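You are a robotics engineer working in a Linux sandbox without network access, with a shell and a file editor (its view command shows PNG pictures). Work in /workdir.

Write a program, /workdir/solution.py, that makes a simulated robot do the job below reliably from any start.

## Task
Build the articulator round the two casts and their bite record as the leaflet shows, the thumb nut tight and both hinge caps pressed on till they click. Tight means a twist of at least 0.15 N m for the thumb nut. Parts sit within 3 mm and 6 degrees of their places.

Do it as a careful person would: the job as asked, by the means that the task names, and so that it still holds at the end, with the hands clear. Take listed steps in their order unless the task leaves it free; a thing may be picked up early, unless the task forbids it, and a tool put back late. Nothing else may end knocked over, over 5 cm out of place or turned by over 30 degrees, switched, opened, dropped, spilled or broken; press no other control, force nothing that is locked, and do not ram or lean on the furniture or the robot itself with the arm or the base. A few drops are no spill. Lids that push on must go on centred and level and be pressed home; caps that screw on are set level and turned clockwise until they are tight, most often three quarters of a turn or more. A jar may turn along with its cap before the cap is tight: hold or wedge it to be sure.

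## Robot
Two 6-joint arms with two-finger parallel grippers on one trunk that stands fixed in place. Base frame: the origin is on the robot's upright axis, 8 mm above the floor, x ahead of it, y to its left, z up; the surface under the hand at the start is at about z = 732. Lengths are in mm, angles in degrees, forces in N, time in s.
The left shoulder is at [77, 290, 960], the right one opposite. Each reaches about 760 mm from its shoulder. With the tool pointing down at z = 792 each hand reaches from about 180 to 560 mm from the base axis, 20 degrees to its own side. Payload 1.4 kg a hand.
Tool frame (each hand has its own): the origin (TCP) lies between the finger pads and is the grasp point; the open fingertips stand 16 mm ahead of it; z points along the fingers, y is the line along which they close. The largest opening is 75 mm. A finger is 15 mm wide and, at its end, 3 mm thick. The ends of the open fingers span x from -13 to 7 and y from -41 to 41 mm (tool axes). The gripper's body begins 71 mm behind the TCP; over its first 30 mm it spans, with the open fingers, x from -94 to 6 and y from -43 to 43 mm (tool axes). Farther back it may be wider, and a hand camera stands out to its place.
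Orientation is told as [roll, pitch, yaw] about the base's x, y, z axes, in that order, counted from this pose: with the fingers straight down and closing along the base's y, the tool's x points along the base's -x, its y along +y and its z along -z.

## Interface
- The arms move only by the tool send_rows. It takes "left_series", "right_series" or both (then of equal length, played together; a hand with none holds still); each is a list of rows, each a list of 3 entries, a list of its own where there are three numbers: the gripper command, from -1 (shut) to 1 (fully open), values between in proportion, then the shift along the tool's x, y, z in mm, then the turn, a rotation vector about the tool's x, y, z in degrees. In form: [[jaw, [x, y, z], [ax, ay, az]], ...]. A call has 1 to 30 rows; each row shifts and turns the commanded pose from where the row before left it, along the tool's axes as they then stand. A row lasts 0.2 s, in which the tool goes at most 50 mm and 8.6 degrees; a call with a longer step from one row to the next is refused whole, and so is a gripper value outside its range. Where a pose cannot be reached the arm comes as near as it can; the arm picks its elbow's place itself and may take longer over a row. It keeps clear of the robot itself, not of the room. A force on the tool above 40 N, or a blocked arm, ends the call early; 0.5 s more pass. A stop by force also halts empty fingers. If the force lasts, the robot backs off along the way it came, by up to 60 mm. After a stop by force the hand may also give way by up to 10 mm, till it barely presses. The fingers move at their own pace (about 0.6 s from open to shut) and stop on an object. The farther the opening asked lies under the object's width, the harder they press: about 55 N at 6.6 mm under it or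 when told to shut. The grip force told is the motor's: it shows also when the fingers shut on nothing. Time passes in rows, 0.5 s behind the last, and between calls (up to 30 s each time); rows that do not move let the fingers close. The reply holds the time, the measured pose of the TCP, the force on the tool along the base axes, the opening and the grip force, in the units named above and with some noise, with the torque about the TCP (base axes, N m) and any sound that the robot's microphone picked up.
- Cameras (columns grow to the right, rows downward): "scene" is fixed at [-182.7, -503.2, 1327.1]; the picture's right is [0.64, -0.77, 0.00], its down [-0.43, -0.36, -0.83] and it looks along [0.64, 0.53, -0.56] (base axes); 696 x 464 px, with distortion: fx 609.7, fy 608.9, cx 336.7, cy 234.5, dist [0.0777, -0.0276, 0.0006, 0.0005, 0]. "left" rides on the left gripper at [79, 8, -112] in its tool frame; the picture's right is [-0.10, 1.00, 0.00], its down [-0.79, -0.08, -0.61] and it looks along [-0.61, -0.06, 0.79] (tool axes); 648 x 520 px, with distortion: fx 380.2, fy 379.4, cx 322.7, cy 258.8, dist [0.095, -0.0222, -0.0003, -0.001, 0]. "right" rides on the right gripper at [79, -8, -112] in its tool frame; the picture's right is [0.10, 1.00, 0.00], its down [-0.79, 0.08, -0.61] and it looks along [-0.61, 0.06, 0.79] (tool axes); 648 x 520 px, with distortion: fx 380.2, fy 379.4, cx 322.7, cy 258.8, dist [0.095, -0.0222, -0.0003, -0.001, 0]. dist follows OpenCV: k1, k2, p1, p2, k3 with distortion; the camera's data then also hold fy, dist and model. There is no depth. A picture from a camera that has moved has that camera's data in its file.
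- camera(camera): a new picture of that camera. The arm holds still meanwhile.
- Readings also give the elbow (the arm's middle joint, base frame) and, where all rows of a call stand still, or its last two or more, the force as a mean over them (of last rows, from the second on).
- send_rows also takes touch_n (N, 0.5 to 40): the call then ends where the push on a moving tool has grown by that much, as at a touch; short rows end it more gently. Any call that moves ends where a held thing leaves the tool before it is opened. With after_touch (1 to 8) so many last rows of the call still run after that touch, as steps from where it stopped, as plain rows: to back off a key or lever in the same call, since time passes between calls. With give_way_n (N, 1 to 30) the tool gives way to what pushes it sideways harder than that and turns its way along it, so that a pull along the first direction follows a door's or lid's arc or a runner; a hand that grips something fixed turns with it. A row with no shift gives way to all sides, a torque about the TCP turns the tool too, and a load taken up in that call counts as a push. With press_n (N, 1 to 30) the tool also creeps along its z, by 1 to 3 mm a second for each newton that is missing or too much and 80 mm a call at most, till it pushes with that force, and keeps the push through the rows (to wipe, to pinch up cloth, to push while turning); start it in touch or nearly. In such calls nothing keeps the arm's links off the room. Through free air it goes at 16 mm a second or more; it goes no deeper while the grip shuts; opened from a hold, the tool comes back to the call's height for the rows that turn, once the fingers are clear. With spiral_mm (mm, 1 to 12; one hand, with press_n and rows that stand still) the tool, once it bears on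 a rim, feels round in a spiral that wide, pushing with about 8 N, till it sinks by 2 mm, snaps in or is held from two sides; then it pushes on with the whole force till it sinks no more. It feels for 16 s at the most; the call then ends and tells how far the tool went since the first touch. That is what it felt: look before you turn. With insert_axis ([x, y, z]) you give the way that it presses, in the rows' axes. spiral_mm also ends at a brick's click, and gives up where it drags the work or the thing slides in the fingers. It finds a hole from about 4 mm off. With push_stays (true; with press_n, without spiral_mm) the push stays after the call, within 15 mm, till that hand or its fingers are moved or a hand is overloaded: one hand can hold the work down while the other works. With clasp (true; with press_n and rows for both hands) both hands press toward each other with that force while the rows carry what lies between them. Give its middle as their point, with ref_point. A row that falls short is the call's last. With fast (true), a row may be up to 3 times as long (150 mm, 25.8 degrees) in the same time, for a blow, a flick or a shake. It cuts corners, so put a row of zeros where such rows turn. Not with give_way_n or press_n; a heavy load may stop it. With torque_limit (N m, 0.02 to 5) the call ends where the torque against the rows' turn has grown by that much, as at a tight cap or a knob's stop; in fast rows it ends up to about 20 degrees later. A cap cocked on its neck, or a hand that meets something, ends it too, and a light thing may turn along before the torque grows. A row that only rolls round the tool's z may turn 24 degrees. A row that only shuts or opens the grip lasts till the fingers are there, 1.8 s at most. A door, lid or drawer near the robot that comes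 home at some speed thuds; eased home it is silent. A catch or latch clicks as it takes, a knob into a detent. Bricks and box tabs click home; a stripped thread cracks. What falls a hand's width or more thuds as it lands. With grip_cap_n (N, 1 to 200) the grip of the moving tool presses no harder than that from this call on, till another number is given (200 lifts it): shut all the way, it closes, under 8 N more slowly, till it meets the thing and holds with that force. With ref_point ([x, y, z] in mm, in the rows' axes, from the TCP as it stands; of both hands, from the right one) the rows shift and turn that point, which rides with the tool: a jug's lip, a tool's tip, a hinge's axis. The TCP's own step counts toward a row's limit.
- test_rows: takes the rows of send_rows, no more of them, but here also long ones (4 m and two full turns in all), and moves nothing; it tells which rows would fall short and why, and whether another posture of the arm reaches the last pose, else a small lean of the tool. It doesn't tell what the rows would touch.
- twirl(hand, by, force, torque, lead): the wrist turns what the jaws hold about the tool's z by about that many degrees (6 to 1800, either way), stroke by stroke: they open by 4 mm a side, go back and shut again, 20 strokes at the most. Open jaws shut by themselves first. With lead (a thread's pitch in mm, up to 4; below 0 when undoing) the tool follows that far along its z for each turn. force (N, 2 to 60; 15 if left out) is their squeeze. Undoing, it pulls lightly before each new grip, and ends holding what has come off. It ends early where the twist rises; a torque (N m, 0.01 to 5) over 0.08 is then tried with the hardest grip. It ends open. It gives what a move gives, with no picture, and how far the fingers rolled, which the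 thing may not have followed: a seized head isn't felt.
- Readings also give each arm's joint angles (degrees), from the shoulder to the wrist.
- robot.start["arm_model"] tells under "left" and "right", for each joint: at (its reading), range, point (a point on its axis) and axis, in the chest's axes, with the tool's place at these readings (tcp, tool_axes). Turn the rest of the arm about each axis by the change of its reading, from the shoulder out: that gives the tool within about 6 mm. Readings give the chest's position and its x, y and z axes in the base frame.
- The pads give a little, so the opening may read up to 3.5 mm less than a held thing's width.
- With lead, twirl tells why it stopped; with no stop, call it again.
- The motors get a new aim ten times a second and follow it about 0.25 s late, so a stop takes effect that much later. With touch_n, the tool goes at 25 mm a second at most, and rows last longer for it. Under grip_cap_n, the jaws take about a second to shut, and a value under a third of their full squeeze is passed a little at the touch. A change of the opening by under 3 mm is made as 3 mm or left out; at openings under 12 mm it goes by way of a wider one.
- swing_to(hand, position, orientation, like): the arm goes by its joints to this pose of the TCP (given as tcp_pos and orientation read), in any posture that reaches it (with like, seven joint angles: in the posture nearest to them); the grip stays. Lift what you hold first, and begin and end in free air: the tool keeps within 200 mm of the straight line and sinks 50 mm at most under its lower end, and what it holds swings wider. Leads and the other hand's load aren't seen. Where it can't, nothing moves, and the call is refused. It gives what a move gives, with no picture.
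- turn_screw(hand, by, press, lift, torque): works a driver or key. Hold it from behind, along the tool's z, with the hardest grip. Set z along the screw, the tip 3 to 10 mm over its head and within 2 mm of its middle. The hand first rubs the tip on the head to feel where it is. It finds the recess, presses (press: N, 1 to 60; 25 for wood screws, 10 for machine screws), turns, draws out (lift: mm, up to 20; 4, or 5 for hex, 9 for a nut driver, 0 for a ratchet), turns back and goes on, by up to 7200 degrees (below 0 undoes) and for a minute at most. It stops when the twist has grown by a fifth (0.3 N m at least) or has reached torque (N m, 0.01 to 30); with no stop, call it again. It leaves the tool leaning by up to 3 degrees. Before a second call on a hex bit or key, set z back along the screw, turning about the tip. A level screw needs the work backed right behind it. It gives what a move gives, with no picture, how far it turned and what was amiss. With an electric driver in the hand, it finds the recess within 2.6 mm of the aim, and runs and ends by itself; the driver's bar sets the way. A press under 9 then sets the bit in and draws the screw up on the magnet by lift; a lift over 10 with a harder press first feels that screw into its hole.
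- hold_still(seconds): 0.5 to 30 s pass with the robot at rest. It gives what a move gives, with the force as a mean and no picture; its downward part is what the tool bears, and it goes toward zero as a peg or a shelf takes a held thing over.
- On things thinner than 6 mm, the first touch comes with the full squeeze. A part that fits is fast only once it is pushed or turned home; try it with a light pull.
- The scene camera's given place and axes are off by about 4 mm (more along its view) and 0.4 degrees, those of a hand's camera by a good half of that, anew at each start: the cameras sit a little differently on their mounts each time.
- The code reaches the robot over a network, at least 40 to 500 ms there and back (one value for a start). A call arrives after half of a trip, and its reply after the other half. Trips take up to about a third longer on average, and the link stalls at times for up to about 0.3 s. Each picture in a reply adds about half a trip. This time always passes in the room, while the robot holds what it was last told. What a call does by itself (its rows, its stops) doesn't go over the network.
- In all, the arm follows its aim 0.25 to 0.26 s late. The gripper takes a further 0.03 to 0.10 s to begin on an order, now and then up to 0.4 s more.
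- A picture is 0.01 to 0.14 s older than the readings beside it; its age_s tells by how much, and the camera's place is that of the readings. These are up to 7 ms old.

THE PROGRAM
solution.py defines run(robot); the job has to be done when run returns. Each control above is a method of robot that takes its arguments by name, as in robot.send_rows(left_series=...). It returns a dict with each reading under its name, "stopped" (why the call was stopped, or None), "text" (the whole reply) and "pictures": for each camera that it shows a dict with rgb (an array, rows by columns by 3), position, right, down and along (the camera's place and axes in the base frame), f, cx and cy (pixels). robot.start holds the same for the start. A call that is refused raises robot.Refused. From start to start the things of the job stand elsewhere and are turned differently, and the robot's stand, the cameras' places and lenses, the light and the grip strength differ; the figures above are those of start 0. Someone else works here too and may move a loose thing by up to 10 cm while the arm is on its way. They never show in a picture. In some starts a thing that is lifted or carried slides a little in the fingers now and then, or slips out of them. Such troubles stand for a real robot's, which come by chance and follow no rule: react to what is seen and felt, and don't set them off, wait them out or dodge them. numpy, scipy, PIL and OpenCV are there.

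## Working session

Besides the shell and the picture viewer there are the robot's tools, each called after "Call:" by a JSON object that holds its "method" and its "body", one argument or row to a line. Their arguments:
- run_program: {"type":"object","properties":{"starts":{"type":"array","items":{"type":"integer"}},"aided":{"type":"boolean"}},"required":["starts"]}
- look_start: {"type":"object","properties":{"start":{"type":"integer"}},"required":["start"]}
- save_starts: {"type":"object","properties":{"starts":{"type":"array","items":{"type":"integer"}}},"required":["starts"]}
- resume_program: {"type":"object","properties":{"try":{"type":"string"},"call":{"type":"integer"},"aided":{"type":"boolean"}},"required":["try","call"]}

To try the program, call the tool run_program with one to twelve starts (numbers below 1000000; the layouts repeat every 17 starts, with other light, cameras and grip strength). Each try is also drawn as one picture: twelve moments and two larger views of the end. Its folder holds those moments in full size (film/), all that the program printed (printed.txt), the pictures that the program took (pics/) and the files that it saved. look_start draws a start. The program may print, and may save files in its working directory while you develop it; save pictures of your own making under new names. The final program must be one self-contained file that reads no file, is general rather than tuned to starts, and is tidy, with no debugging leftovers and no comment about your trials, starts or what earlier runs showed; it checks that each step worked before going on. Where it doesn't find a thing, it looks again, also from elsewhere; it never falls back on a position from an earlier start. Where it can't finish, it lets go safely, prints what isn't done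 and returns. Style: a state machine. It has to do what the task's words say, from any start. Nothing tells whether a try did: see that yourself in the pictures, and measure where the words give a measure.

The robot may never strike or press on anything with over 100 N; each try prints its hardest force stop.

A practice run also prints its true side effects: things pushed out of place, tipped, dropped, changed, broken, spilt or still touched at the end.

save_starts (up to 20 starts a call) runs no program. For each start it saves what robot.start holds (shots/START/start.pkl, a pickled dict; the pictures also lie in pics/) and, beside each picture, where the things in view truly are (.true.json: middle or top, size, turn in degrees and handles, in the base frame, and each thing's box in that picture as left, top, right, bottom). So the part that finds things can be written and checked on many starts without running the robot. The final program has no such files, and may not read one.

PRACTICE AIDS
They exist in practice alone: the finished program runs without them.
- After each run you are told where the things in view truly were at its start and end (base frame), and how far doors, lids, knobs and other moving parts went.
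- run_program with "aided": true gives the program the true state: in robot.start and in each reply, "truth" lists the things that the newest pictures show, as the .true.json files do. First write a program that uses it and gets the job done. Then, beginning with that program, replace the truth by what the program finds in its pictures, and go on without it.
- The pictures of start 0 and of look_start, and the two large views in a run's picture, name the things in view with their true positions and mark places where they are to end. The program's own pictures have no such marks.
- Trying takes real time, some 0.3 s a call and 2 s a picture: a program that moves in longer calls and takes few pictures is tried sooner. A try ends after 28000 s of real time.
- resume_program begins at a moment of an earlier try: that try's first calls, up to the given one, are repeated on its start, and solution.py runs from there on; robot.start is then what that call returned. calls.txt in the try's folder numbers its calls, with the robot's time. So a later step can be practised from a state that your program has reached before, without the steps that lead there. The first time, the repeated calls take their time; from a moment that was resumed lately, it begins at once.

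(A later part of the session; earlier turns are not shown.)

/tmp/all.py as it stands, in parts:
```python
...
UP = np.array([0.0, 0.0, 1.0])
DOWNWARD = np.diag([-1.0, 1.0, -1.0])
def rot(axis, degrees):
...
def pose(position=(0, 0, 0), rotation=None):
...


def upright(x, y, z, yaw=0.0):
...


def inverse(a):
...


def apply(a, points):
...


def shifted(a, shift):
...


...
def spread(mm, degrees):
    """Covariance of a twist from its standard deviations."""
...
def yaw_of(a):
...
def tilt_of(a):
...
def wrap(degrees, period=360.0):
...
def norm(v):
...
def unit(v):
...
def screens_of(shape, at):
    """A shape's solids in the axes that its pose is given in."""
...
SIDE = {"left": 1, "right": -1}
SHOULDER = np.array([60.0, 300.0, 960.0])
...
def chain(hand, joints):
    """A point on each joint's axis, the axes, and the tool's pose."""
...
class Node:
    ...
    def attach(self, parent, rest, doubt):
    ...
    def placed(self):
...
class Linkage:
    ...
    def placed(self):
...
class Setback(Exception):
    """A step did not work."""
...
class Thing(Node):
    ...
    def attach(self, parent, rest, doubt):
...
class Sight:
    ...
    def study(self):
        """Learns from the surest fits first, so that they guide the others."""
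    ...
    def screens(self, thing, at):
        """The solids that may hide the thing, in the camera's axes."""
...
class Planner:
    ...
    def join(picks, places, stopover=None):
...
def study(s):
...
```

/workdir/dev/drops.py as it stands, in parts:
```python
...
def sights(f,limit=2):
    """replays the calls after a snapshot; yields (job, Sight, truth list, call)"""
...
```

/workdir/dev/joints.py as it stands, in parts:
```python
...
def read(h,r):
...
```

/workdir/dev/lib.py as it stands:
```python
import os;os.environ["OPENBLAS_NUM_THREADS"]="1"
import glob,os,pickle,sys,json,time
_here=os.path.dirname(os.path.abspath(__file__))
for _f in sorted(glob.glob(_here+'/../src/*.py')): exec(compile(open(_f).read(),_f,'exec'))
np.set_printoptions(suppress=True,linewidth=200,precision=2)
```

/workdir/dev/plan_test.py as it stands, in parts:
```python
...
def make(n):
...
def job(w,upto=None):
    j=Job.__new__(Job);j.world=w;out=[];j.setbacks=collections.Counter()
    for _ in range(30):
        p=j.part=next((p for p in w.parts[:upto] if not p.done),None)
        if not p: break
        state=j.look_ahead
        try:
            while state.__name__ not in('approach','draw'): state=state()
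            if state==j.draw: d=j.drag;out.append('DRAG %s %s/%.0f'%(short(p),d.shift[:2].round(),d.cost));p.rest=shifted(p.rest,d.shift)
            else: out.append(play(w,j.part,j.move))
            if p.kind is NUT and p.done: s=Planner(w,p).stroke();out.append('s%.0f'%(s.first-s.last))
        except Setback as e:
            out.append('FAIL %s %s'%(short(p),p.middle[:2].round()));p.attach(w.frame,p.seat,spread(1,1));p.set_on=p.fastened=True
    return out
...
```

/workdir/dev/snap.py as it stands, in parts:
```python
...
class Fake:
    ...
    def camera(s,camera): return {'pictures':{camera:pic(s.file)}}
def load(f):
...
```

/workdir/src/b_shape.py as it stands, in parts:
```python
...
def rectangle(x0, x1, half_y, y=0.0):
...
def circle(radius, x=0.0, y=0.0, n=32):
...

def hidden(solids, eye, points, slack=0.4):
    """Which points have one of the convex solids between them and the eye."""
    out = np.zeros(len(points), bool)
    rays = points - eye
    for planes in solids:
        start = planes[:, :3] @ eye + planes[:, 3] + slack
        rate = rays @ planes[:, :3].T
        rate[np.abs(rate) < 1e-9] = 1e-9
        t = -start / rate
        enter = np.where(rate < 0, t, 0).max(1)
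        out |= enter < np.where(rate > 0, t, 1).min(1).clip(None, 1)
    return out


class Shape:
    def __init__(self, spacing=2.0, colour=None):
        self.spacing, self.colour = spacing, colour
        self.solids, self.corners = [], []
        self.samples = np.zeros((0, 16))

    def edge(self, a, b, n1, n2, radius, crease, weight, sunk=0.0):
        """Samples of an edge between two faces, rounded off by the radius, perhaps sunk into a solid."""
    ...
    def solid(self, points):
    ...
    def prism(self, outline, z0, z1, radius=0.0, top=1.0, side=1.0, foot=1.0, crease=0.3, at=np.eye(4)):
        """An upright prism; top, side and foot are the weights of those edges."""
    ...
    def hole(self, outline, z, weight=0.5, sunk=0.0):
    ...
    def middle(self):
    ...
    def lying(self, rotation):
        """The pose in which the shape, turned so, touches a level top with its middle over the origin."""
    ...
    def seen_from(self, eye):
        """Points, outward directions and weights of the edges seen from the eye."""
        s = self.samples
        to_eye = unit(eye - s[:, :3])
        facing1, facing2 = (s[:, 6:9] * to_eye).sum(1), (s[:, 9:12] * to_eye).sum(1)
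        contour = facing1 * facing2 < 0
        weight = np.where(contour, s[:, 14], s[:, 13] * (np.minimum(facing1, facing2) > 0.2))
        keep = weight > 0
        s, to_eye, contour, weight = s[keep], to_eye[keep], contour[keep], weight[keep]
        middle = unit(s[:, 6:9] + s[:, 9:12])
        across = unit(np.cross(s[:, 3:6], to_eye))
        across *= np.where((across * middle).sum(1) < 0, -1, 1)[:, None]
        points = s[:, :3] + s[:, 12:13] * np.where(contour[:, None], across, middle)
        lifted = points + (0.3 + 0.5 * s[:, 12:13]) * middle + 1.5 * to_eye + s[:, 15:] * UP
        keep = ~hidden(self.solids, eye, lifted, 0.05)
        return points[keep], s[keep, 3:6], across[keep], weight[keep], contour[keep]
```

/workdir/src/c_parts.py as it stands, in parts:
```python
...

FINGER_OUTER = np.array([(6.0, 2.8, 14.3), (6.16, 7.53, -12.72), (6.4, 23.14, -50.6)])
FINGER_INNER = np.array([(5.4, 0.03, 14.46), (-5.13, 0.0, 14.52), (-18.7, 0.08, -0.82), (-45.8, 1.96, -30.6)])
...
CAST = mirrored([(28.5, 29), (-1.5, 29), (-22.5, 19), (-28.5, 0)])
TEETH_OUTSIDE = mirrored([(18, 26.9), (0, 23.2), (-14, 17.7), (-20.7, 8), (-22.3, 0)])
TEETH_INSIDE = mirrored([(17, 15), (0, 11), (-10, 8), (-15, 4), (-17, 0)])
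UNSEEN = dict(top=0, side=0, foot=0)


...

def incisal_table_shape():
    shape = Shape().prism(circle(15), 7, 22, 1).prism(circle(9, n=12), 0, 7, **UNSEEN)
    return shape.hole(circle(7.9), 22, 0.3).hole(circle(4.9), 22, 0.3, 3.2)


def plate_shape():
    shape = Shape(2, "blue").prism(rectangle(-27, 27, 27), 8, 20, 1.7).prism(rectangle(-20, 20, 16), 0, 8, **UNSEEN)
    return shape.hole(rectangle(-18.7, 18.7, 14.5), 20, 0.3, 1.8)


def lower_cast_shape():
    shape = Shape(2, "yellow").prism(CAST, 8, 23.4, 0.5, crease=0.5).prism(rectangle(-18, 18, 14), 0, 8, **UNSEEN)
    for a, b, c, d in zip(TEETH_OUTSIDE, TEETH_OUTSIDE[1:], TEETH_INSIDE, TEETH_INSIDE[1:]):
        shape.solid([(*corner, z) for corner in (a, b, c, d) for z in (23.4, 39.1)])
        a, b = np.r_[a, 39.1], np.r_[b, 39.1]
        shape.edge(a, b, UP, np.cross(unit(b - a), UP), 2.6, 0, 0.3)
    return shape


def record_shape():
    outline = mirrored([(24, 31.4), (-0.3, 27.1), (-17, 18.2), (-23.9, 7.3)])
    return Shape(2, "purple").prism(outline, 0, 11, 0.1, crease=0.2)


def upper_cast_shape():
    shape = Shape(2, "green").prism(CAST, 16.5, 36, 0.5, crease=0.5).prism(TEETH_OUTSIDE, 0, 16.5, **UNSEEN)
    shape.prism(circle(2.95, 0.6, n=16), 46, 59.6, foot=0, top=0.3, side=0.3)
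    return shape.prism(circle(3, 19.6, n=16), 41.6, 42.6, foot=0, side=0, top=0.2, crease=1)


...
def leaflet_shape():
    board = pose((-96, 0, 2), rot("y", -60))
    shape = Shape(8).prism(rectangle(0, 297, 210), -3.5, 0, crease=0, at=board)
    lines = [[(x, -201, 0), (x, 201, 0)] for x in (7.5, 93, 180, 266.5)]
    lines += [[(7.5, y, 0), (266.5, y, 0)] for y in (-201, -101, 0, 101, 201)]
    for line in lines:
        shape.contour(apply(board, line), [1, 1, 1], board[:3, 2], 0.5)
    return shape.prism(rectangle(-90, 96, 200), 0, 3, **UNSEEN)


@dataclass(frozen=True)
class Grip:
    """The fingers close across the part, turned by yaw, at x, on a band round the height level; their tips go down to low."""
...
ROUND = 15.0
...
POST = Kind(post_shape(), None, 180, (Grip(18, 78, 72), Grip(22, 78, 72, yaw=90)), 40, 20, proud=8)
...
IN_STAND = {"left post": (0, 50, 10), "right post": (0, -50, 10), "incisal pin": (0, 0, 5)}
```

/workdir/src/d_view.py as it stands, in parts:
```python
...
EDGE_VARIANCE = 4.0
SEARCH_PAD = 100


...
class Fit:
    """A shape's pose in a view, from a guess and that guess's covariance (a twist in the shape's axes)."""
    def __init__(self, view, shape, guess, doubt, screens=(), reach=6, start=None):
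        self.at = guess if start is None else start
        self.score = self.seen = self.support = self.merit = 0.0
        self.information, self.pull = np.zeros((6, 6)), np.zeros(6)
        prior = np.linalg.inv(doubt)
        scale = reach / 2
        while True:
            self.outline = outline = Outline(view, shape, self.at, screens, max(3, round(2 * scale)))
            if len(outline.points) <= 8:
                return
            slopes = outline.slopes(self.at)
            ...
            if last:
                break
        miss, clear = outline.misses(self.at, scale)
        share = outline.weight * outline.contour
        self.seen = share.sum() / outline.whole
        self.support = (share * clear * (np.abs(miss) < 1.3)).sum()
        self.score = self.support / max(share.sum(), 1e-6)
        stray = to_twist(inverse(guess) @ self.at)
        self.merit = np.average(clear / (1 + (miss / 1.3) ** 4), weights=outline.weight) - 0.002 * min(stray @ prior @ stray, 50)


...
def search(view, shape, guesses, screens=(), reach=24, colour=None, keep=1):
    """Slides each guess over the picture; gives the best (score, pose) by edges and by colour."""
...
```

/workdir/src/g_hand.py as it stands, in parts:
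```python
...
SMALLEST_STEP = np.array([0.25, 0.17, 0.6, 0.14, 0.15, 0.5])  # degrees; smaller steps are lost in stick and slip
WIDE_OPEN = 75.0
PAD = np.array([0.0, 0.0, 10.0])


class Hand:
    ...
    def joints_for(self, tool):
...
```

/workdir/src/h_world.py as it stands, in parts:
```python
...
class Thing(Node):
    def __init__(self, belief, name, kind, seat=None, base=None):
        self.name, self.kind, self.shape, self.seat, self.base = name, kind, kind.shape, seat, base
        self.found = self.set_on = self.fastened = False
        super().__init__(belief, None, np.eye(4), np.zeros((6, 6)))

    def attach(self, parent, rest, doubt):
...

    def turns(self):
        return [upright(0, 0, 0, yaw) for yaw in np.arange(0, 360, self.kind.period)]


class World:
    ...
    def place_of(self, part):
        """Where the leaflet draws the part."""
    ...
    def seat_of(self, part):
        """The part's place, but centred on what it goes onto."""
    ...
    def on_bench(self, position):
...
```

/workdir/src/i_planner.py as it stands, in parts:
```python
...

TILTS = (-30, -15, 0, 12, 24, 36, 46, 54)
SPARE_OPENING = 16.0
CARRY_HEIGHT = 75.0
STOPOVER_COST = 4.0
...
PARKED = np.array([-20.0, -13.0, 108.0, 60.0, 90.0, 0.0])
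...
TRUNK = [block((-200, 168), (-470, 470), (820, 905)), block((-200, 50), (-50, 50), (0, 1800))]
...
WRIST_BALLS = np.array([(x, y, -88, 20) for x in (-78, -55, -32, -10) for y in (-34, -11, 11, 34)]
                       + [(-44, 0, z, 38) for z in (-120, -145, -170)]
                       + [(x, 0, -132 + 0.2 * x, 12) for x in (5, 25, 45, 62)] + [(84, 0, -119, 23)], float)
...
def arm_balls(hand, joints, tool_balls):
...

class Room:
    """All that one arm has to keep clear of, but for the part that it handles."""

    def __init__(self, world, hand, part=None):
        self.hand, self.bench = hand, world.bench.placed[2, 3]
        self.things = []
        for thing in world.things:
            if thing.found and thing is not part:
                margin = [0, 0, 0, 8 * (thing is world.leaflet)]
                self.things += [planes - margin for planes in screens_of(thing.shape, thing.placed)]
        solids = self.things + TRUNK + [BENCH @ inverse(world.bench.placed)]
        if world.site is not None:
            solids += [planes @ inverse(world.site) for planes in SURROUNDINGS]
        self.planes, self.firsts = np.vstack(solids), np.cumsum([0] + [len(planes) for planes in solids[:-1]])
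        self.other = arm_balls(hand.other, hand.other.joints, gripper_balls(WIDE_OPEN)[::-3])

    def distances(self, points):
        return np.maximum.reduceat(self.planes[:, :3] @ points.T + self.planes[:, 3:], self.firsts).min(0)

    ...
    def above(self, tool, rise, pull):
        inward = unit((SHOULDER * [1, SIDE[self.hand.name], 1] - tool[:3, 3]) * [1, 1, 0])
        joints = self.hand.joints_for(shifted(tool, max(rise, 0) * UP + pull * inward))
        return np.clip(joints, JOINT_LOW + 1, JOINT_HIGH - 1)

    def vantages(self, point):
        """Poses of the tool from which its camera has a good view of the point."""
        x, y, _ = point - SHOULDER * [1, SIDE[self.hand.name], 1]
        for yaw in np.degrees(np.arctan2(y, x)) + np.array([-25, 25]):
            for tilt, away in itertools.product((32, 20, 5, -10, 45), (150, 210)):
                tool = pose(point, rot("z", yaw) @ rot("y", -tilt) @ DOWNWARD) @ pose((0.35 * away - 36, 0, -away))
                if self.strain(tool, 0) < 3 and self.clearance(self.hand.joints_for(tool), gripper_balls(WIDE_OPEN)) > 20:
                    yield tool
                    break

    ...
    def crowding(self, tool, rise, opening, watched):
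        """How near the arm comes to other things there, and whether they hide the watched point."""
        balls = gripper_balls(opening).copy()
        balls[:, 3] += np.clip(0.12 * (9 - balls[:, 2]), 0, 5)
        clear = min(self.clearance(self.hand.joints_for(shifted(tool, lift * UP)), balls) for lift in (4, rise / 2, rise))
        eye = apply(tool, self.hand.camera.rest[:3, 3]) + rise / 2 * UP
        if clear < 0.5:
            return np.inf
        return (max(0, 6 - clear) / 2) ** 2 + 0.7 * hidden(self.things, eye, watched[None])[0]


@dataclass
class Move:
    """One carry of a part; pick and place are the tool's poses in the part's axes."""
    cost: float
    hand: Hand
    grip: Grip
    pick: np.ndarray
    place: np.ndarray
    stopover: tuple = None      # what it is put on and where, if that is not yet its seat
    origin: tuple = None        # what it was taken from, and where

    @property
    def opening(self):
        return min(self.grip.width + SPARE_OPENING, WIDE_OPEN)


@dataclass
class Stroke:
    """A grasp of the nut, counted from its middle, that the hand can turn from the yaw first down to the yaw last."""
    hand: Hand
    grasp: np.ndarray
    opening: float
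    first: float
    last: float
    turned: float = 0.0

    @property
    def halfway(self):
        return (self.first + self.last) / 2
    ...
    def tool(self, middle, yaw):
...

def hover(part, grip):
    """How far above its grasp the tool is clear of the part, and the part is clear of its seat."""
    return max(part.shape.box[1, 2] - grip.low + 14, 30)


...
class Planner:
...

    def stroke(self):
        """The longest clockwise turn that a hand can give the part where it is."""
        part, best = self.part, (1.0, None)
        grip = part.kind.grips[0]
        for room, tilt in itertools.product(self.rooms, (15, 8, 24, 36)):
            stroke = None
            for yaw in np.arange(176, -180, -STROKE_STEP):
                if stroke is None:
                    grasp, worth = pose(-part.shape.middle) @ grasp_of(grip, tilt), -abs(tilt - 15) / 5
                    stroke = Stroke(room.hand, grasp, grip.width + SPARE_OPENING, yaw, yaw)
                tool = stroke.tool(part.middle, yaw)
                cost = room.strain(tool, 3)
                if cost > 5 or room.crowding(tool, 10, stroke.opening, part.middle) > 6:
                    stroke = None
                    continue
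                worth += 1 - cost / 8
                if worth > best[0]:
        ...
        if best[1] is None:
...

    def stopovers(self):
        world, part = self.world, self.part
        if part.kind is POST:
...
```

```bash
cd /workdir/dev && cat > ed.py <<'E'
def _path(p): return '/workdir/'+(p if '/' in p else 'src/'+p)
def sub(p,a,b):
    s=open(_path(p)).read()
    if s.count(a)!=1: return print('EDIT FAILED',p,s.count(a),a[:70])
    open(_path(p),'w').write(s.replace(a,b))
def between(p,a,b,new):
    """replaces from a up to (not including) b; b None = end of file"""
    s=open(_path(p)).read()
    if s.count(a)!=1 or (b and b not in s[s.index(a)+1:]): return print('EDIT FAILED',p,s.count(a),a[:70])
    i=s.index(a);j=s.index(b,i+1) if b else len(s)
    open(_path(p),'w').write(s[:i]+new+s[j:])
E
python3 - <<'E'
from ed import *
sub('c_parts.py','FINGER_OUTER =','WIDE_OPEN, SPARE_OPENING = 75.0, 16.0\nPAD = np.array([0.0, 0.0, 10.0])\nFINGER_OUTER =')
sub('g_hand.py','WIDE_OPEN = 75.0\nPAD = np.array([0.0, 0.0, 10.0])\n','')
sub('i_planner.py','''TILTS = (-30, -15, 0, 12, 24, 36, 46, 54)
SPARE_OPENING = 16.0
''','''TILTS = [quarter + tilt for quarter in (-180, -90, 0, 90) for tilt in (0, 12, 24, 36, 44, 49, 54, 66, 78)]
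''')
between('i_planner.py','class Room:','        solids = self.things + TRUNK','''class Room:
    """All that one arm has to keep clear of: the things but for those left out, and the parts to come at their places."""

    def __init__(self, world, hand, left_out=(), to_come=()):
        self.hand, self.bench = hand, world.bench.placed[2, 3]
        self.things = [planes for part in to_come for planes in screens_of(part.shape, world.place_of(part))]
        for thing in world.things:
            if thing.found and thing not in left_out:
                margin = [0, 0, 0, 8 * (thing is world.leaflet)]
                self.things += [planes - margin for planes in screens_of(thing.shape, thing.placed)]
''')
between('i_planner.py','''        return (max(0, 6 - clear) / 2) ** 2''','@dataclass\nclass Stroke','''        return (max(0, 6 - clear) / 2) ** 2 + 0.7 * hidden(self.things, eye, watched[None])[0]

    def cost(self, tool, rise, opening):
        strain = self.strain(tool, rise)
        return strain if strain == np.inf else strain + self.crowding(tool, rise, opening, apply(tool, PAD))


@dataclass
class Move:
    """One carry of a part; pick and place are the tool's poses in the part's axes."""
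    cost: float
    hand: Hand
    grip: Grip
    tilt: float
    pick: np.ndarray
    place: np.ndarray
    stopover: tuple = None      # what it is put on and where, if that is not yet its seat
    origin: tuple = None        # what it was taken from, and where


@dataclass
class Drag:
    """The shut fingers' tips bear on a spot of the part, counted from its middle, and draw it along the bench."""
    cost: float
    hand: Hand
    attitude: np.ndarray
    spot: np.ndarray
    shift: np.ndarray


''')
between('i_planner.py','def hover(','    def stroke(self)','''def top_of(shape, at):
    return apply(at, np.vstack(shape.corners))[:, 2].max()


def hover(shape, at, tool):
    """How far above a grasp the tool is clear of the shape."""
    return max(top_of(shape, at) - apply(tool, PAD)[2] + 20, 30)


@functools.lru_cache(maxsize=None)
def grasp_of(grip, tilt):
    """The tool's pose in the part's axes, with the fingers leaning away from the camera by the tilt."""
    cosine, sine = np.cos(np.radians(tilt)), np.sin(np.radians(tilt))
    above_level = grip.low + 5.5 * abs(cosine) + 6 * abs(sine) - grip.level
    pad = upright(grip.x, 0, grip.level + np.clip(2 * cosine, -1, 1) * above_level, grip.yaw)
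    return pad @ pose(rotation=rot("y", -tilt) @ DOWNWARD) @ pose(-PAD)


def slant(tool):
    """The cost of a grasp that is not straight from above, with the fingers side by side."""
    lean, heel = 180 - tilt_of(tool), np.degrees(np.arcsin(min(abs(tool[2, 1]), 1)))
    return (lean / 50) ** 2 + (heel / 15) ** 2 if lean < 60 and heel < 30 else np.inf


def fingertip(attitude):
    """The lowest point of the shut fingers, in the tool's axes."""
    return np.r_[np.tanh(-8 * attitude[2, :2]) * [5.5, 2.8], 15.5]


def touching(attitude, point):
    return pose(point, attitude) @ pose(-fingertip(attitude))


def cheapest(holds):
    return min((cost for cost, _ in holds.values()), default=np.inf)


class Planner:
    def __init__(self, world, part, left_out=(), to_come=()):
        self.world, self.part = world, part
        self.rooms = [Room(world, hand, [part, *left_out], to_come) for hand in world.hands]
        for room in self.rooms:
            room.other = arm_balls(room.hand.other, PARKED, WRIST_BALLS)

    def holds(self, at, mouth=0.0):
        """For each hand, grip and tilt that will do for the part at that pose: the cost and the grasp."""
        part, table, watched = self.part, {}, apply(at, self.part.shape.middle)
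        turns = part.turns(np.degrees(np.arctan2(at[2, 1], at[2, 0])) if part.kind.period == ROUND else 0)
        for grip, tilt in itertools.product(part.kind.grips, TILTS):
            tools = [tool for tool in at @ turns @ grasp_of(grip, tilt) if tool[2, 2] < 0 and slant(tool) < np.inf]
            for room in self.rooms if tools else ():
                rise, key, best = max(hover(part.shape, at, tools[0]), mouth + 15), (room.hand, grip, tilt), np.inf
                strains = [room.strain(tool, rise) + slant(tool) + grip.cost / 2 + part.mishaps[key] for tool in tools]
                for i in np.argsort(strains):
                    if strains[i] >= best:
                        break
                    cost = strains[i] + room.crowding(tools[i], rise, grip.opening, watched)
                    if cost < best:
                        best, table[key] = cost, (cost, inverse(at) @ tools[i])
        return table

    @functools.cached_property
    def picks(self):
        return self.holds(self.part.placed)

    def next_move(self, picks=None):
        """The first move of the cheapest way to the seat. Given picks of its own, the part only goes aside."""
        def best_move(holds, onward):
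            moves = [Move(cost + onward[key][0], *key, grasp, *onward[key][1:])
                     for key, (cost, grasp) in holds.items() if key in onward]
            return min(moves, key=lambda move: move.cost, default=None)

        def cheaper(*moves):
            return min(filter(None, moves), key=lambda move: move.cost, default=None)

        to_seat, to_stopover, stops = self.holds(self.world.seat_of(self.part), self.part.kind.mouth), {}, []
        move = None if picks else best_move(self.picks, to_seat)
        picks = picks or self.picks
        for tried, stopovers in enumerate(self.stopovers(self.stances) if picks else ()):
            if move and move.cost < STOPOVER_COST + 2 + 5 * tried:
                break
            stops += [(stop, self.holds(stop[0].placed @ stop[1], 20)) for stop in stopovers]
            for stop, holds in stops * 4:
                then = cheaper(best_move(holds, to_seat), best_move(holds, to_stopover))
                for key, (cost, grasp) in holds.items() if then else ():
                    cost += STOPOVER_COST + then.cost
                    if cost < to_stopover.get(key, [np.inf])[0]:
                        to_stopover[key] = cost, grasp, stop
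            move = cheaper(move, best_move(picks, to_stopover))
        return move

    def resting_place(self, move):
        """Where the held part can be put down as it now lies in the fingers: best where it came from."""
        part, room = self.part, self.rooms[self.world.hands.index(move.hand)]
        as_held = [part.shape.lying(part.placed[:3, :3])]
        for parent, rest in itertools.chain([move.origin], *self.stopovers(self.stances), *self.stopovers(as_held)):
            if room.cost(parent.placed @ rest @ inverse(part.rest), 20, move.grip.opening) < 12:
                return parent, rest
        return move.origin

    @property
    def stances(self):
        """Only a fallen part is put down other than upright; the posts and the pin would not stand by themselves."""
        stances = self.part.kind.stances
        if self.part.name in IN_STAND:
            return [stance for stance in stances if 45 < tilt_of(stance) < 135]
        return [stance for stance in stances if tilt_of(stance) < tilt_of(self.part.placed) + 25]

    def stopovers(self, stances):
        """For one free spot after the other, the ways in which the part can be put down there."""
        world, part = self.world, self.part
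        for other in world.parts:
            if other.kind is part.kind is POST and other is not part and other.parent is not world.frame:
                yield [(world.frame, other.seat)]
        reach = max(norm(apply(stance, part.shape.skin)[:, :2]).max() for stance in stances)
        grid = np.array(list(itertools.product(np.arange(-170 + reach, 150, 20), np.arange(-420, 421, 20), [8])))
        spots = apply(world.site, grid)
        free = outside(self.rooms[0].things, spots) - reach
        far = norm(spots[:, :2] - [400, 0]) + 0.6 * norm(spots - part.middle) - 3 * np.minimum(free, 25 + 50 * (len(stances) > 1))
        far[free < 12] = np.inf
        for _ in range(5):
            if far.min() < np.inf:
                spot = spots[np.argmin(far)]
                far[norm(spots - spot) < 80] = np.inf
                yield [(world.bench, upright(*apply(inverse(world.bench.placed), spot)[:2], 0, yaw) @ stance) for stance in stances
                       for yaw in np.arange(0, part.kind.period if abs(stance[2, 2]) > 0.999 else 360, 30)]

    def drag(self):
        """The easiest way to draw the part to where it can be gripped."""
        part, drags = self.part, []
        skin = apply(part.placed, part.shape.skin)
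        for heading in range(0, 360, 20):
            way = rot("z", heading)[:, 0]
            for length in range(10, 121, 10):
                if outside(self.rooms[0].things, skin + length * way).min() < 1 or not self.world.on_bench(part.middle + 2 * length * way):
                    break
                if length % 40 == 0 and cheapest(self.holds(shifted(part.placed, (length - 10) * way))) < 12:
                    drags += self.drags(length * way)
                    break
        return min(drags, key=lambda drag: drag.cost, default=None)

    def drags(self, shift):
        part = self.part
        spot = (top_of(part.shape, part.placed) - part.middle[2]) * UP
        for room, swing, lean, roll in itertools.product(self.rooms, (-50, -25, 0, 25, 50), (10, 25, 40, 48, 55), range(-90, 91, 30)):
            attitude = rot("z", room.bearing(part.middle) + swing) @ rot("y", -lean) @ rot("z", roll) @ DOWNWARD
            cost = norm(shift) / 20
            for share in (0, 1, 0.5):
                if cost < np.inf:
                    cost += room.cost(touching(attitude, part.middle + spot + share * shift), 16, 0)
            if cost < np.inf:
                yield Drag(cost, room.hand, attitude, spot, shift)

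''')
between('i_planner.py','\n    def stopovers(self):',None,'')
sub('i_planner.py','grip.width + SPARE_OPENING, yaw, yaw)','grip.opening, yaw, yaw)')
sub('i_planner.py','''    def vantages(self, point):
        """Poses of the tool from which its camera has a good view of the point."""
        x, y, _ = point - SHOULDER * [1, SIDE[self.hand.name], 1]
        for yaw in np.degrees(np.arctan2(y, x)) + np.array([-25, 25]):''','''    def bearing(self, point):
        x, y, _ = point - SHOULDER * [1, SIDE[self.hand.name], 1]
        return np.degrees(np.arctan2(y, x))

    def vantages(self, point):
        """Poses of the tool from which its camera has a good view of the point."""
        for yaw in self.bearing(point) + np.array([-25, 25]):''')
sub('i_planner.py','''        inward = unit((SHOULDER * [1, SIDE[self.hand.name], 1] - tool[:3, 3]) * [1, 1, 0])
        joints = self.hand.joints_for(shifted(tool, max(rise, 0) * UP + pull * inward))''','''        joints = self.hand.joints_for(shifted(tool, rot("z", self.bearing(tool[:3, 3])) @ [-pull, 0, max(rise, 0)]))''')
sub('b_shape.py','def hidden(','''def outside(solids, points):
    """How far, at least, each point is from the convex solids."""
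    return np.min([(points @ planes[:, :3].T + planes[:, 3]).max(-1) for planes in solids], 0, initial=np.inf)


def hidden(''')
sub('h_world.py','''    def turns(self):
        return [upright(0, 0, 0, yaw) for yaw in np.arange(0, 360, self.kind.period)]''','''    def turns(self, first=0.0):
        return np.array([upright(0, 0, 0, first + yaw) for yaw in np.arange(0, 360, self.kind.period)])''')
sub('h_world.py','''        self.found = self.set_on = self.fastened = False
''','''        self.found = self.set_on = self.fastened = False
        self.mishaps = collections.Counter()
''')
E
(python3 plan_test.py 0 1 2 3 4 5 6 7 8 > /tmp/a.txt & python3 plan_test.py 9 10 11 12 13 14 15 16 > /tmp/b.txt; wait); cat /tmp/a.txt /tmp/b.txt
```

```text
0 [402.  94.] itab:l0/0 mpla:l0/1 lcas:r24/1 brec:l0/1 ucas:l0/0 lpos:r24/6>t0 lpos:l12/0 rpos:r24/1 aarm:l24/1 tnut:l0/1 s216 lcap:l36/1 rcap:l36/1 ipin:r24/1 11s
1 [462.  57.] itab:l0/0 mpla:l12/0 lcas:l12/1 brec:l12/1 ucas:l12/3 lpos:r36/8>t0 lpos:l36/2 rpos:r36/2 aarm:l44/3 tnut:r24/2 s208 lcap:l24/0 rcap:r44/2 ipin:r36/1 11s
2 [447.  -7.] itab:l0/0 mpla:l12/0 lcas:l12/2 brec:l0/6>t0 brec:r12/1 ucas:l24/1 lpos:r36/2 rpos:r24/1 aarm:r24/1 tnut:r24/1 s168 lcap:r36/1 rcap:r44/2 ipin:r24/1 12s
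3 [529.  44.] itab:l12/0 mpla:l24/2 lcas:l24/1 brec:l36/6 ucas:l36/1 lpos:l44/8 rpos:r44/4 aarm:r-12/11>t0 aarm:r44/6 tnut:l36/2 s120 lcap:l36/1 rcap:l44/2 ipin:r36/1 10s
4 [450. 104.] itab:l44/2 mpla:l0/0 lcas:l0/2 brec:l12/1 ucas:l12/1 lpos:r36/7>t0 lpos:l24/1 rpos:r36/2 aarm:l12/1 tnut:r36/2 s216 lcap:r49/2 rcap:r36/1 ipin:r36/1 8s
5 [457.  44.] itab:l0/0 mpla:l12/0 lcas:l12/1 brec:l12/2 ucas:l12/1 lpos:r44/5 rpos:r36/1 aarm:r0/7>t0 aarm:l36/2 tnut:l-12/3 s208 lcap:r44/4 rcap:r36/1 ipin:r24/1 10s
6 [430.   2.] itab:l0/0 mpla:l12/1 lcas:l0/6>t0 lcas:l12/0 brec:l0/5>t0 brec:r12/1 ucas:l24/2 lpos:r36/2 rpos:r24/1 aarm:r24/1 tnut:r36/2 s200 lcap:r36/2 rcap:r36/1 ipin:r24/1 13s
7 [450.  63.] itab:l0/0 mpla:l12/0 lcas:r24/1 brec:l0/0 ucas:l36/8>t0 ucas:l12/2 lpos:r44/7 rpos:r36/1 aarm:r36/2 tnut:l12/1 s216 lcap:r44/2 rcap:r44/2 ipin:r24/1 10s
8 [471.  34.] itab:l0/0 mpla:l12/0 lcas:l12/1 brec:l12/2 ucas:l24/1 lpos:r36/8>t0 lpos:l36/2 rpos:r36/2 aarm:r36/2 tnut:r49/3 s160 lcap:r49/3 rcap:r36/1 ipin:r24/1 11s
9 [410.  91.] itab:l0/0 mpla:l-12/1 lcas:l0/1 brec:l0/1 ucas:l0/0 lpos:r24/6>t0 lpos:l24/1 rpos:r24/2 aarm:l24/1 tnut:r24/1 s216 lcap:l36/1 rcap:r24/1 ipin:r24/1 10s
10 [453. 136.] itab:l0/0 mpla:l0/0 lcas:l0/1 brec:l0/1 ucas:l12/0 lpos:r44/9>t0 lpos:l24/1 rpos:r44/4 aarm:l44/3 tnut:l0/1 s216 lcap:l12/0 rcap:l24/0 ipin:r36/1 10s
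11 [419. 173.] itab:l0/0 mpla:l0/0 lcas:l0/1 brec:l0/1 ucas:l0/2 lpos:l36/2 rpos:r44/5 aarm:r0/6>t0 aarm:l36/2 tnut:r44/2 s216 lcap:l12/0 rcap:r49/4 ipin:r36/1 10s
12 [443. 149.] itab:l0/0 mpla:l0/0 lcas:l12/0 brec:l0/1 ucas:l0/1 lpos:r44/10>t0 lpos:l24/1 rpos:r44/5 aarm:l24/1 tnut:l12/1 s216 lcap:l49/2 rcap:l24/0 ipin:r36/1 12s
13 [455.  97.] rcap:l24/6>t0 itab:l0/0 mpla:l0/0 lcas:l12/0 brec:l0/2 ucas:l24/1 lpos:r36/7>t0 lpos:l24/1 rpos:r36/2 aarm:l24/2 tnut:l24/1 s216 lcap:l44/2 rcap:l24/1 ipin:r36/1 13s
14 [409.  42.] itab:l12/0 mpla:l0/1 lcas:l0/0 brec:l0/0 ucas:l0/2 lpos:r36/3 rpos:r24/1 aarm:r24/1 tnut:r24/1 s216 lcap:r36/2 rcap:r24/1 ipin:r24/1 10s
15 [459. 132.] itab:l0/0 mpla:l0/0 lcas:l0/0 brec:l0/1 ucas:l12/3 lpos:r44/10>t0 lpos:l24/1 rpos:r44/5 aarm:l24/1 tnut:l24/2 s216 lcap:l24/1 rcap:r36/1 ipin:r36/1 10s
16 [535. 101.] itab:l12/0 mpla:l24/2 lcas:l24/2 brec:l24/3 ucas:l24/1 lpos:r49/16>t0 lpos:l36/3 rpos:r49/9 aarm:l49/5 tnut:r49/3 s128 ipin:r54/10>t87 DRAG lcap [-14. -79.]/7 lcap:r49/12>t0 lcap:l36/1 rcap:r49/2 ipin:r54/3 17s
```

```bash
cd /workdir/dev && (python3 plan_test.py $(seq 100 135) > /tmp/a.txt & python3 plan_test.py $(seq 136 171) > /tmp/b.txt; wait); cat /tmp/a.txt /tmp/b.txt | wc -l;  cat /tmp/a.txt /tmp/b.txt | grep -E "FAIL|NO|DRAG"
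```

```text
72
105 [470. 153.] FAIL itab [ 670. -160.] mpla:l0/0 lcas:l0/1 brec:l12/1 ucas:l12/2 lpos:r44/14>t0 lpos:l24/1 rpos:r44/9 aarm:r0/5>t0 aarm:l12/1 tnut:l36/2 s216 lcap:l36/1 rcap:l44/2 ipin:r44/2 20s
120 [471.  45.] itab:r12/0 mpla:l12/1 lcas:l12/1 brec:l12/1 ucas:l24/1 lpos:r36/7>t0 lpos:l36/2 rpos:r36/1 aarm:r0/6>t0 aarm:l36/2 tnut:l24/1 s192 DRAG lcap [-40.   0.]/6 lcap:r49/9 rcap:r44/2 ipin:r24/1 13s
140 [481. 107.] itab:l0/0 mpla:l12/1 lcas:l12/1 brec:l12/3 ucas:l12/2 lpos:r44/10>t0 lpos:l36/2 FAIL rpos [ 680. -299.] aarm:r0/7>t0 aarm:l44/2 tnut:l12/1 s224 DRAG lcap [-31. -26.]/5 lcap:r49/7 rcap:l36/1 ipin:r44/2 12s
149 [456.  26.] itab:l0/0 mpla:l12/1 lcas:l12/1 brec:l12/3 ucas:l24/1 lpos:r44/4 rpos:r24/1 aarm:l24/9>t0 aarm:l24/3 tnut:r44/3 s192 DRAG lcap [  7. -39.]/3 lcap:r44/2 rcap:r24/1 ipin:r24/1 13s
151 [425. 122.] itab:l0/0 mpla:l12/0 lcas:l0/2 brec:l0/1 ucas:l0/2 lpos:r36/7>t0 lpos:l12/1 rpos:r36/2 aarm:r36/4 tnut:l0/1 s216 lcap:l0/1 DRAG rcap [-38. -14.]/4 rcap:r36/1 ipin:r36/1 13s
160 [468.  33.] DRAG itab [-7. 39.]/9 itab:r-24/8 mpla:l12/0 lcas:l12/1 brec:l12/1 ucas:l24/3 lpos:r44/6 rpos:r36/2 aarm:r0/7>t0 aarm:l44/2 tnut:r24/2 s176 lcap:r44/4 rcap:l36/1 ipin:r24/1 17s
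163 [454.  86.] itab:r12/0 mpla:l0/0 lcas:l0/2 brec:l12/1 ucas:l0/3 lpos:r36/7>t0 lpos:l24/1 rpos:r36/2 aarm:r0/7>t0 aarm:l36/2 DRAG tnut [-75. -27.]/14 tnut:r44/2 s216 lcap:l49/2 rcap:l24/1 ipin:r36/1 13s
171 [456. 109.] itab:l0/0 mpla:l0/0 lcas:l0/2 brec:l-12/2 ucas:l12/0 lpos:r36/8>t0 lpos:l24/1 rpos:r36/3 aarm:l24/1 tnut:r36/2 s216 DRAG lcap [-31. -26.]/9 lcap:r36/6>t0 lcap:l24/0 rcap:r36/1 ipin:r36/1 13s
```

```bash
cd /workdir/dev && python3 - <<'E'
from ed import *
between('j_job.py','        for other in sorted(loose','        raise Setback("no grasp takes it','''        nearest = sorted(loose, key=lambda other: norm(other.middle - part.middle))[:3]
        for others in (others for count in (1, 2, 3) for others in itertools.combinations(nearest, count)):
            without = Planner(world, part, others)
            if without.picks or without.drag():
                planner = Planner(world, others[0])
                self.move = planner.picks and planner.next_move(planner.picks)
                if self.move:
                    self.part = others[0]
                    return self.approach
''')
E
cat > fall_test.py <<'E'
"""python3 fall_test.py trials part_index..."""
from plan_test import *
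for i in map(int,sys.argv[2:]):
  for k in range(int(sys.argv[1])):
    r=np.random.default_rng(100*i+k);n=r.integers(16);w=make(n);p=w.parts[i];t0=time.time()
    for q in w.parts[:i]: q.attach(w.frame,q.seat,spread(1,1));q.set_on=q.fastened=True
    S=[s for s in p.kind.stances[1:] if apply(s,p.shape.middle)[2]<35];s=S[(k*5)%len(S) if len(S)>4 else k%len(S)];room=Room(w,w.left,[p])
    while True:
        u=r.uniform(0,1);c=u*p.middle+(1-u)*w.frame.middle+r.normal(0,25,3);a=upright(*c[:2],0,r.uniform(0,360))@s
        if outside(room.things,apply(w.bench.placed@a,p.shape.skin)).min()>1 and w.on_bench(c): break
    p.attach(w.bench,a,spread(1,1));print(n,'t%.0f'%tilt_of(s),c[:2].round(),'gap %.0f'%outside(room.things,apply(w.bench.placed@a,p.shape.skin)).min(),' '.join(job(w,i+1)),'%.0fs'%(time.time()-t0),flush=True)
E
(timeout 560 python3 fall_test.py 6 0 1 3 5 8 9 11 > /tmp/a.txt & timeout 560 python3 fall_test.py 8 2 4 > /tmp/b.txt; wait); cat /tmp/a.txt /tmp/b.txt | cut -c1-200
```

```text
13 t180 [408. 181.] gap 27 rcap:l24/6>t0 itab:r-131/11>t90 itab:r54/4 9s
7 t90 [391. 152.] gap 43 itab:r54/6 3s
13 t48 [328. 263.] gap 68 rcap:l24/6>t0 itab:l-36/2 2s
12 t180 [415. 212.] gap 10 itab:l-136/15>t90 itab:l49/4 7s
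11 t90 [402. 241.] gap 17 itab:l-46/5 1s
10 t48 [411. 340.] gap 13 itab:l-24/1 1s
12 t180 [473. 367.] gap 34 mpla:l-131/10>t90 mpla:l49/3 5s
4 t90 [511. 403.] gap 69 mpla:l90/13>t90 mpla:r49/8>t0 mpla:l0/0 6s
7 t90 [514. 236.] gap 39 mpla:l102/12>t90 mpla:l44/8>t0 mpla:l12/0 5s
8 t180 [402. 286.] gap 42 mpla:l-180/16>t180 mpla:r-131/14>t90 mpla:r54/5 11s
11 t90 [372. 279.] gap 47 mpla:r-41/10>t0 mpla:l0/1 3s
4 t90 [539. 424.] gap 82 mpla:l102/9>t90 mpla:r49/4 3s
0 t90 [460. 222.] gap 33 brec:l90/16>t90 brec:r49/11>t0 brec:l0/2 10s
3 t90 [413. 185.] gap 72 FAIL brec [413. 185.] 2s
12 t90 [318. 373.] gap 81 brec:l-78/23>t90 brec:l-41/10 16s
6 t90 [372.  -1.] gap 3 brec:l-41/11>t0 brec:l12/0 7s
12 t90 [359. 442.] gap 120 brec:l-41/11>t0 brec:l0/1 4s
5 t90 [512. 189.] gap 2 tnut:l12/7>t0 FAIL brec [512. 189.] 3s
10 t90 [514.  25.] gap 11 lpos:r-66/17>t90 lpos:l-41/4 3s
14 t90 [ 477. -206.] gap 4 lpos:r-66/17>t90 lpos:l90/12>t90 lpos:l49/8 7s
0 t180 [292. 130.] gap 2 lcas:l-180/19>t180 lcas:l156/15>t124 lcas:l114/10>t90 lcas:r49/5 36s
4 t90 [537. 229.] gap 19 lcas:l-46/11 5s
2 t90 [416. 103.] gap 40 lcas:r49/5 1s
5 t108 [496. 193.] gap 7 tnut:l12/9>t0 lcas:l126/19>t90 lcas:r49/10>t0 lcas:l12/1 28s
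11 t124 [456. 402.] gap 6 lcas:l114/9>t90 lcas:l49/3 9s
8 t108 [437. 108.] gap 7 lcas:l102/18>t90 lcas:r-41/10>t0 lcas:l12/1 24s
8 t107 [313. 163.] gap 77 lcas:l102/25>t90 lcas:l49/14>t0 lcas:l12/1 39s
1 t90 [467. 190.] gap 34 lcas:l-36/11>t0 lcas:l12/2 8s
12 t90 [484. 244.] gap 11 ucas:l90/16>t73 ucas:r49/9>t0 ucas:l0/1 24s
6 t90 [585. 257.] gap 15 ucas:l102/20>t74 ucas:l44/7 21s
11 t136 [418. 476.] gap 98 ucas:l114/21>t74 ucas:l49/9 27s
10 t90 [498. 292.] gap 42 ucas:l-46/11>t0 ucas:l12/1 11s
14 t90 [476. 162.] gap 18 DRAG ucas [-38.  14.]/2 ucas:l90/20>t74 ucas:l36/7 37s
5 t136 [447. 236.] gap 69 ucas:l126/22>t74 ucas:l44/8 32s
13 t90 [567. 218.] gap 2 rcap:l36/9>t0 ucas:l-46/10>t0 ucas:l12/1 8s
2 t90 [528.  94.] gap 2 ucas:r-66/19>t74 ucas:l44/7 21s
```

```bash
cd /workdir/dev && sed -i 's/for _ in range(30):/for _ in range(30 if upto is None else 7):/' plan_test.py && (timeout 400 python3 fall_test.py 8 5 6 > /tmp/a.txt & timeout 400 python3 fall_test.py 8 8 9 11 > /tmp/b.txt; wait); cat /tmp/a.txt /tmp/b.txt | cut -c1-200
```

```text
10 t90 [514.  25.] gap 11 lpos:r-66/17>t90 lpos:l-41/4 3s
14 t90 [ 477. -206.] gap 4 lpos:r-66/17>t90 lpos:l90/12>t90 lpos:l49/8 6s
3 t90 [576. -53.] gap 4 DRAG lpos [-75.  27.]/4 DRAG lpos [-31.  26.]/2 DRAG lpos [-31. -26.]/2 DRAG lpos [ 31. -26.]/2 DRAG lpos [-31.  26.]/2 DRAG lpos [ 31. -26.]/2 DRAG lpos [-31.  26.]/2 119s
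4 t90 [508. -81.] gap 8 lpos:r90/25>t90 lpos:r49/20>t0 lpos:l24/1 6s
14 t90 [456. -61.] gap 2 aarm:r0/5>t0 DRAG lpos [-38. -14.]/2 DRAG lpos [31. 26.]/2 DRAG lpos [-31. -26.]/2 DRAG lpos [31. 26.]/2 DRAG lpos [-31. -26.]/2 DRAG lpos [31. 26.]/2 73s
12 t90 [472.  55.] gap 11 DRAG lpos [-31. -26.]/2 lpos:r-90/21>t90 lpos:r49/15>t0 lpos:l24/1 13s
9 t90 [465. -19.] gap 2 DRAG lpos [-40.   0.]/2 lpos:l-46/6 3s
11 t90 [446.  51.] gap 11 lpos:r-78/13>t90 lpos:l49/8 4s
4 t90 [486.   2.] gap 9 DRAG rpos [-38.  14.]/2 rpos:r139/15>t90 rpos:r54/5 9s
4 t90 [406.  42.] gap 19 rpos:r139/18>t90 rpos:l49/8 5s
3 t90 [523. -60.] gap 2 DRAG rpos [-38. -14.]/2 DRAG rpos [-20. -35.]/2 DRAG rpos [31. 26.]/2 DRAG rpos [-31. -26.]/2 DRAG rpos [31. 26.]/2 DRAG rpos [-31. -26.]/2 DRAG rpos [31. 26.]/2 54s
0 t90 [468.   2.] gap 6 DRAG rpos [-40.   0.]/2 rpos:l-90/18>t90 rpos:l49/9 9s
3 t90 [483. -74.] gap 15 DRAG rpos [-20.  35.]/2 DRAG rpos [ 31. -26.]/2 DRAG rpos [-31.  26.]/2 DRAG rpos [ 31. -26.]/2 DRAG rpos [-31.  26.]/2 DRAG rpos [ 31. -26.]/2 DRAG rpos [-31.  26.]/2 85s
1 t90 [ 421. -205.] gap 96 tnut:l54/8 s208 3s
7 t90 [465. 140.] gap 19 tnut:l-41/8 s216 2s
6 t90 [337. -25.] gap 4 tnut:l-102/11>t90 tnut:l-41/6 s200 6s
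13 t90 [448. 172.] gap 27 tnut:l126/10>t90 tnut:r54/4 s216 4s
6 t90 [363. -55.] gap 24 tnut:r-102/9>t90 tnut:r54/3 s200 3s
4 t90 [ 552. -101.] gap 18 tnut:r-78/10>t90 tnut:l54/4 s216 3s
7 t90 [369. 138.] gap 38 tnut:l54/3 s216 1s
9 t90 [482. -74.] gap 43 tnut:r90/12>t90 tnut:l-41/4 s216 5s
9 t180 [ 410. -138.] gap 61 lcap:r-131/13>t90 lcap:r54/5 4s
10 t90 [325.  -7.] gap 2 lcap:r90/10>t90 lcap:r54/3 4s
11 t180 [363.  -1.] gap 92 lcap:r-131/11>t90 lcap:r54/3 4s
12 t90 [ 361. -149.] gap 123 lcap:r54/3 0s
15 t180 [344. -54.] gap 110 lcap:l139/11>t90 lcap:r54/4 4s
9 t90 [ 424. -115.] gap 46 lcap:r90/9>t90 lcap:l-46/4 2s
10 t180 [406.  57.] gap 28 lcap:r-131/11>t90 lcap:l-41/4 4s
7 t90 [436. -92.] gap 66 lcap:r90/10>t90 lcap:r54/4 2s
7 t87 [481. -16.] gap 8 ipin:l-54/12 3s
3 t87 [516. -83.] gap 6 ipin:r-46/6 1s
6 t87 [ 549. -124.] gap 6 ipin:r-78/15>t87 ipin:r54/3 3s
6 t87 [420. -68.] gap 2 ipin:r-46/5 0s
14 t87 [395. -16.] gap 5 DRAG ipin [-31. -26.]/2 ipin:r54/9 11s
15 t87 [493. -30.] gap 47 ipin:r54/4 0s
4 t87 [514. -53.] gap 17 ipin:r102/14>t87 ipin:r54/3 3s
12 t87 [489. -35.] gap 35 ipin:l126/9>t87 ipin:r54/3 2s
```

```bash
cd /workdir/dev && python3 - <<'E'
from ed import *
# ---- shapes with undersides
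sub('b_shape.py','''    def __init__(self, spacing=2.0, colour=None):
        self.spacing, self.colour = spacing, colour
''','''    """Its edges under the height shade lie in its own shadow, and count only where it is seen from below."""

    def __init__(self, spacing=2.0, colour=None, shade=-np.inf):
        self.spacing, self.colour, self.shade = spacing, colour, shade
''')
sub('b_shape.py','        keep = weight > 0\n','        keep = (weight > 0) & ((s[:, 2] > self.shade) | (eye[2] < self.shade))\n')
between('c_parts.py','def incisal_table_shape','def record_shape','''def incisal_table_shape():
    shape = Shape(shade=6.9).prism(circle(15), 7, 22, 1).prism(circle(9), 0, 7, top=0, crease=0.5)
    return shape.hole(circle(7.9), 22, 0.3).hole(circle(4.9), 22, 0.3, 3.2)


def plate_shape():
    shape = Shape(2, "blue", 7.9).prism(rectangle(-27, 27, 27), 8, 20, 1.7)
    shape.prism(rectangle(-20, 20, 16), 0, 8, 1, top=0, side=0.3, foot=0.3, crease=1)
    return shape.hole(rectangle(-18.7, 18.7, 14.5), 20, 0.3, 1.8)


def with_teeth(shape, roots, tips):
    for a, b, c, d in zip(TEETH_OUTSIDE, TEETH_OUTSIDE[1:], TEETH_INSIDE, TEETH_INSIDE[1:]):
        shape.solid([(*corner, z) for corner in (a, b, c, d) for z in (roots, tips)])
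        a, b = np.r_[a, tips], np.r_[b, tips]
        shape.edge(a, b, np.sign(tips - roots) * UP, np.cross(unit(b - a), UP), 2.6, 0, 0.3)
    return shape


def lower_cast_shape():
    shape = Shape(2, "yellow", 7.9).prism(CAST, 8, 23.4, 0.5, crease=0.5)
    return with_teeth(shape.prism(rectangle(-18, 18, 14), 0, 8, top=0, side=0.3, foot=0.3, crease=1), 23.4, 39.1)


''')
sub('c_parts.py','''Shape(2, "green").prism(CAST, 16.5, 36, 0.5, crease=0.5).prism(TEETH_OUTSIDE, 0, 16.5, **UNSEEN)''','''with_teeth(Shape(2, "green", 16).prism(CAST, 16.5, 36, 0.5, crease=0.5), 16.5, 0)''')
sub('c_parts.py','UNSEEN = dict(top=0, side=0, foot=0)\n','')
sub('c_parts.py','0, 3, **UNSEEN)','0, 3, top=0, side=0, foot=0)')
# ---- evidence
sub('d_view.py','self.score = self.seen = self.support = self.merit = 0.0','self.score = self.seen = self.support = self.merit = self.evidence = 0.0')
sub('d_view.py','''        self.merit = np.average(clear / (1 + (miss / 1.3) ** 4), weights=outline.weight) - 0.002 * min(stray @ prior @ stray, 50)
''','''        matched = clear / (1 + (miss / 1.3) ** 4)
        self.merit = np.average(matched, weights=outline.weight) - 0.002 * min(stray @ prior @ stray, 50)
        self.evidence = (matched - CHANCE) @ (np.sqrt(outline.weight) * np.minimum(outline.length, 6))
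''')
sub('d_view.py','SEARCH_PAD = 100\n','CHANCE = 0.4        # how well an edge is matched where it speaks neither for a pose nor against it\nSEARCH_PAD = 100\n')
E
cat > plate.py <<'E'
"""evidence right-minus-twin for the plate in all pictures up to its grip"""
from snap import *
import glob
for run in sorted(glob.glob('/workdir/runs/02[145]_start*')):
    log=open(run+'/log.txt').read();calls=pickle.load(open(run+'/calls.pkl','rb'))
    snaps=sorted(glob.glob(run+'/s0*_choose.pkl'))
    if not snaps: continue
    from drops import sights
    out=[]
    for j,s,truth,n in itertools.chain(sights(snaps[1],3)):
        w=j.world;p=w.named['mounting plate']
        if n>int(re.search(r'LIFT mounting plate #(\d+)',log)[1]): break
        s.study();t=[x for x in truth if x['name']=='mounting plate']
        if not t: continue
        right=abs(wrap(yaw_of(p.placed)-90-t[0]['yaw'],180))<45
        at=inverse(s.camera.placed)@p.placed
        F=[Fit(s.view,p.shape,at@upright(0,0,0,y),spread(.5,.5),s.screens(p,at),4) for y in ((0,90) if right else (90,0))]
        out.append('%.0f/%.2f'%(F[0].evidence-F[1].evidence,F[0].merit-F[1].merit))
    print(run[-11:],out)
E
python3 plate.py
```

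```text
021_start10 ['24/0.03', '50/0.05']
021_start11 ['37/0.04', '52/0.05']
/021_start6 ['0/0.00', '0/0.00', '0/0.00']
/021_start7 ['48/0.05', '49/0.05']
/021_start8 ['47/0.05', '49/0.05']
/021_start9 ['30/0.05', '41/0.05']
/025_start1 ['32/0.02', '21/0.01']
025_start12 ['44/0.05', '59/0.06']
025_start13 ['26/0.03', '55/0.05']
025_start14 ['20/0.03', '57/0.05']
025_start15 ['48/0.06', '19/0.03', '49/0.05']
/025_start2 ['45/0.05', '47/0.05']
/025_start3 ['42/0.05', '45/0.05']
/025_start4 ['47/0.05', '51/0.05']
/025_start5 ['7/-0.00', '10/-0.00']
```

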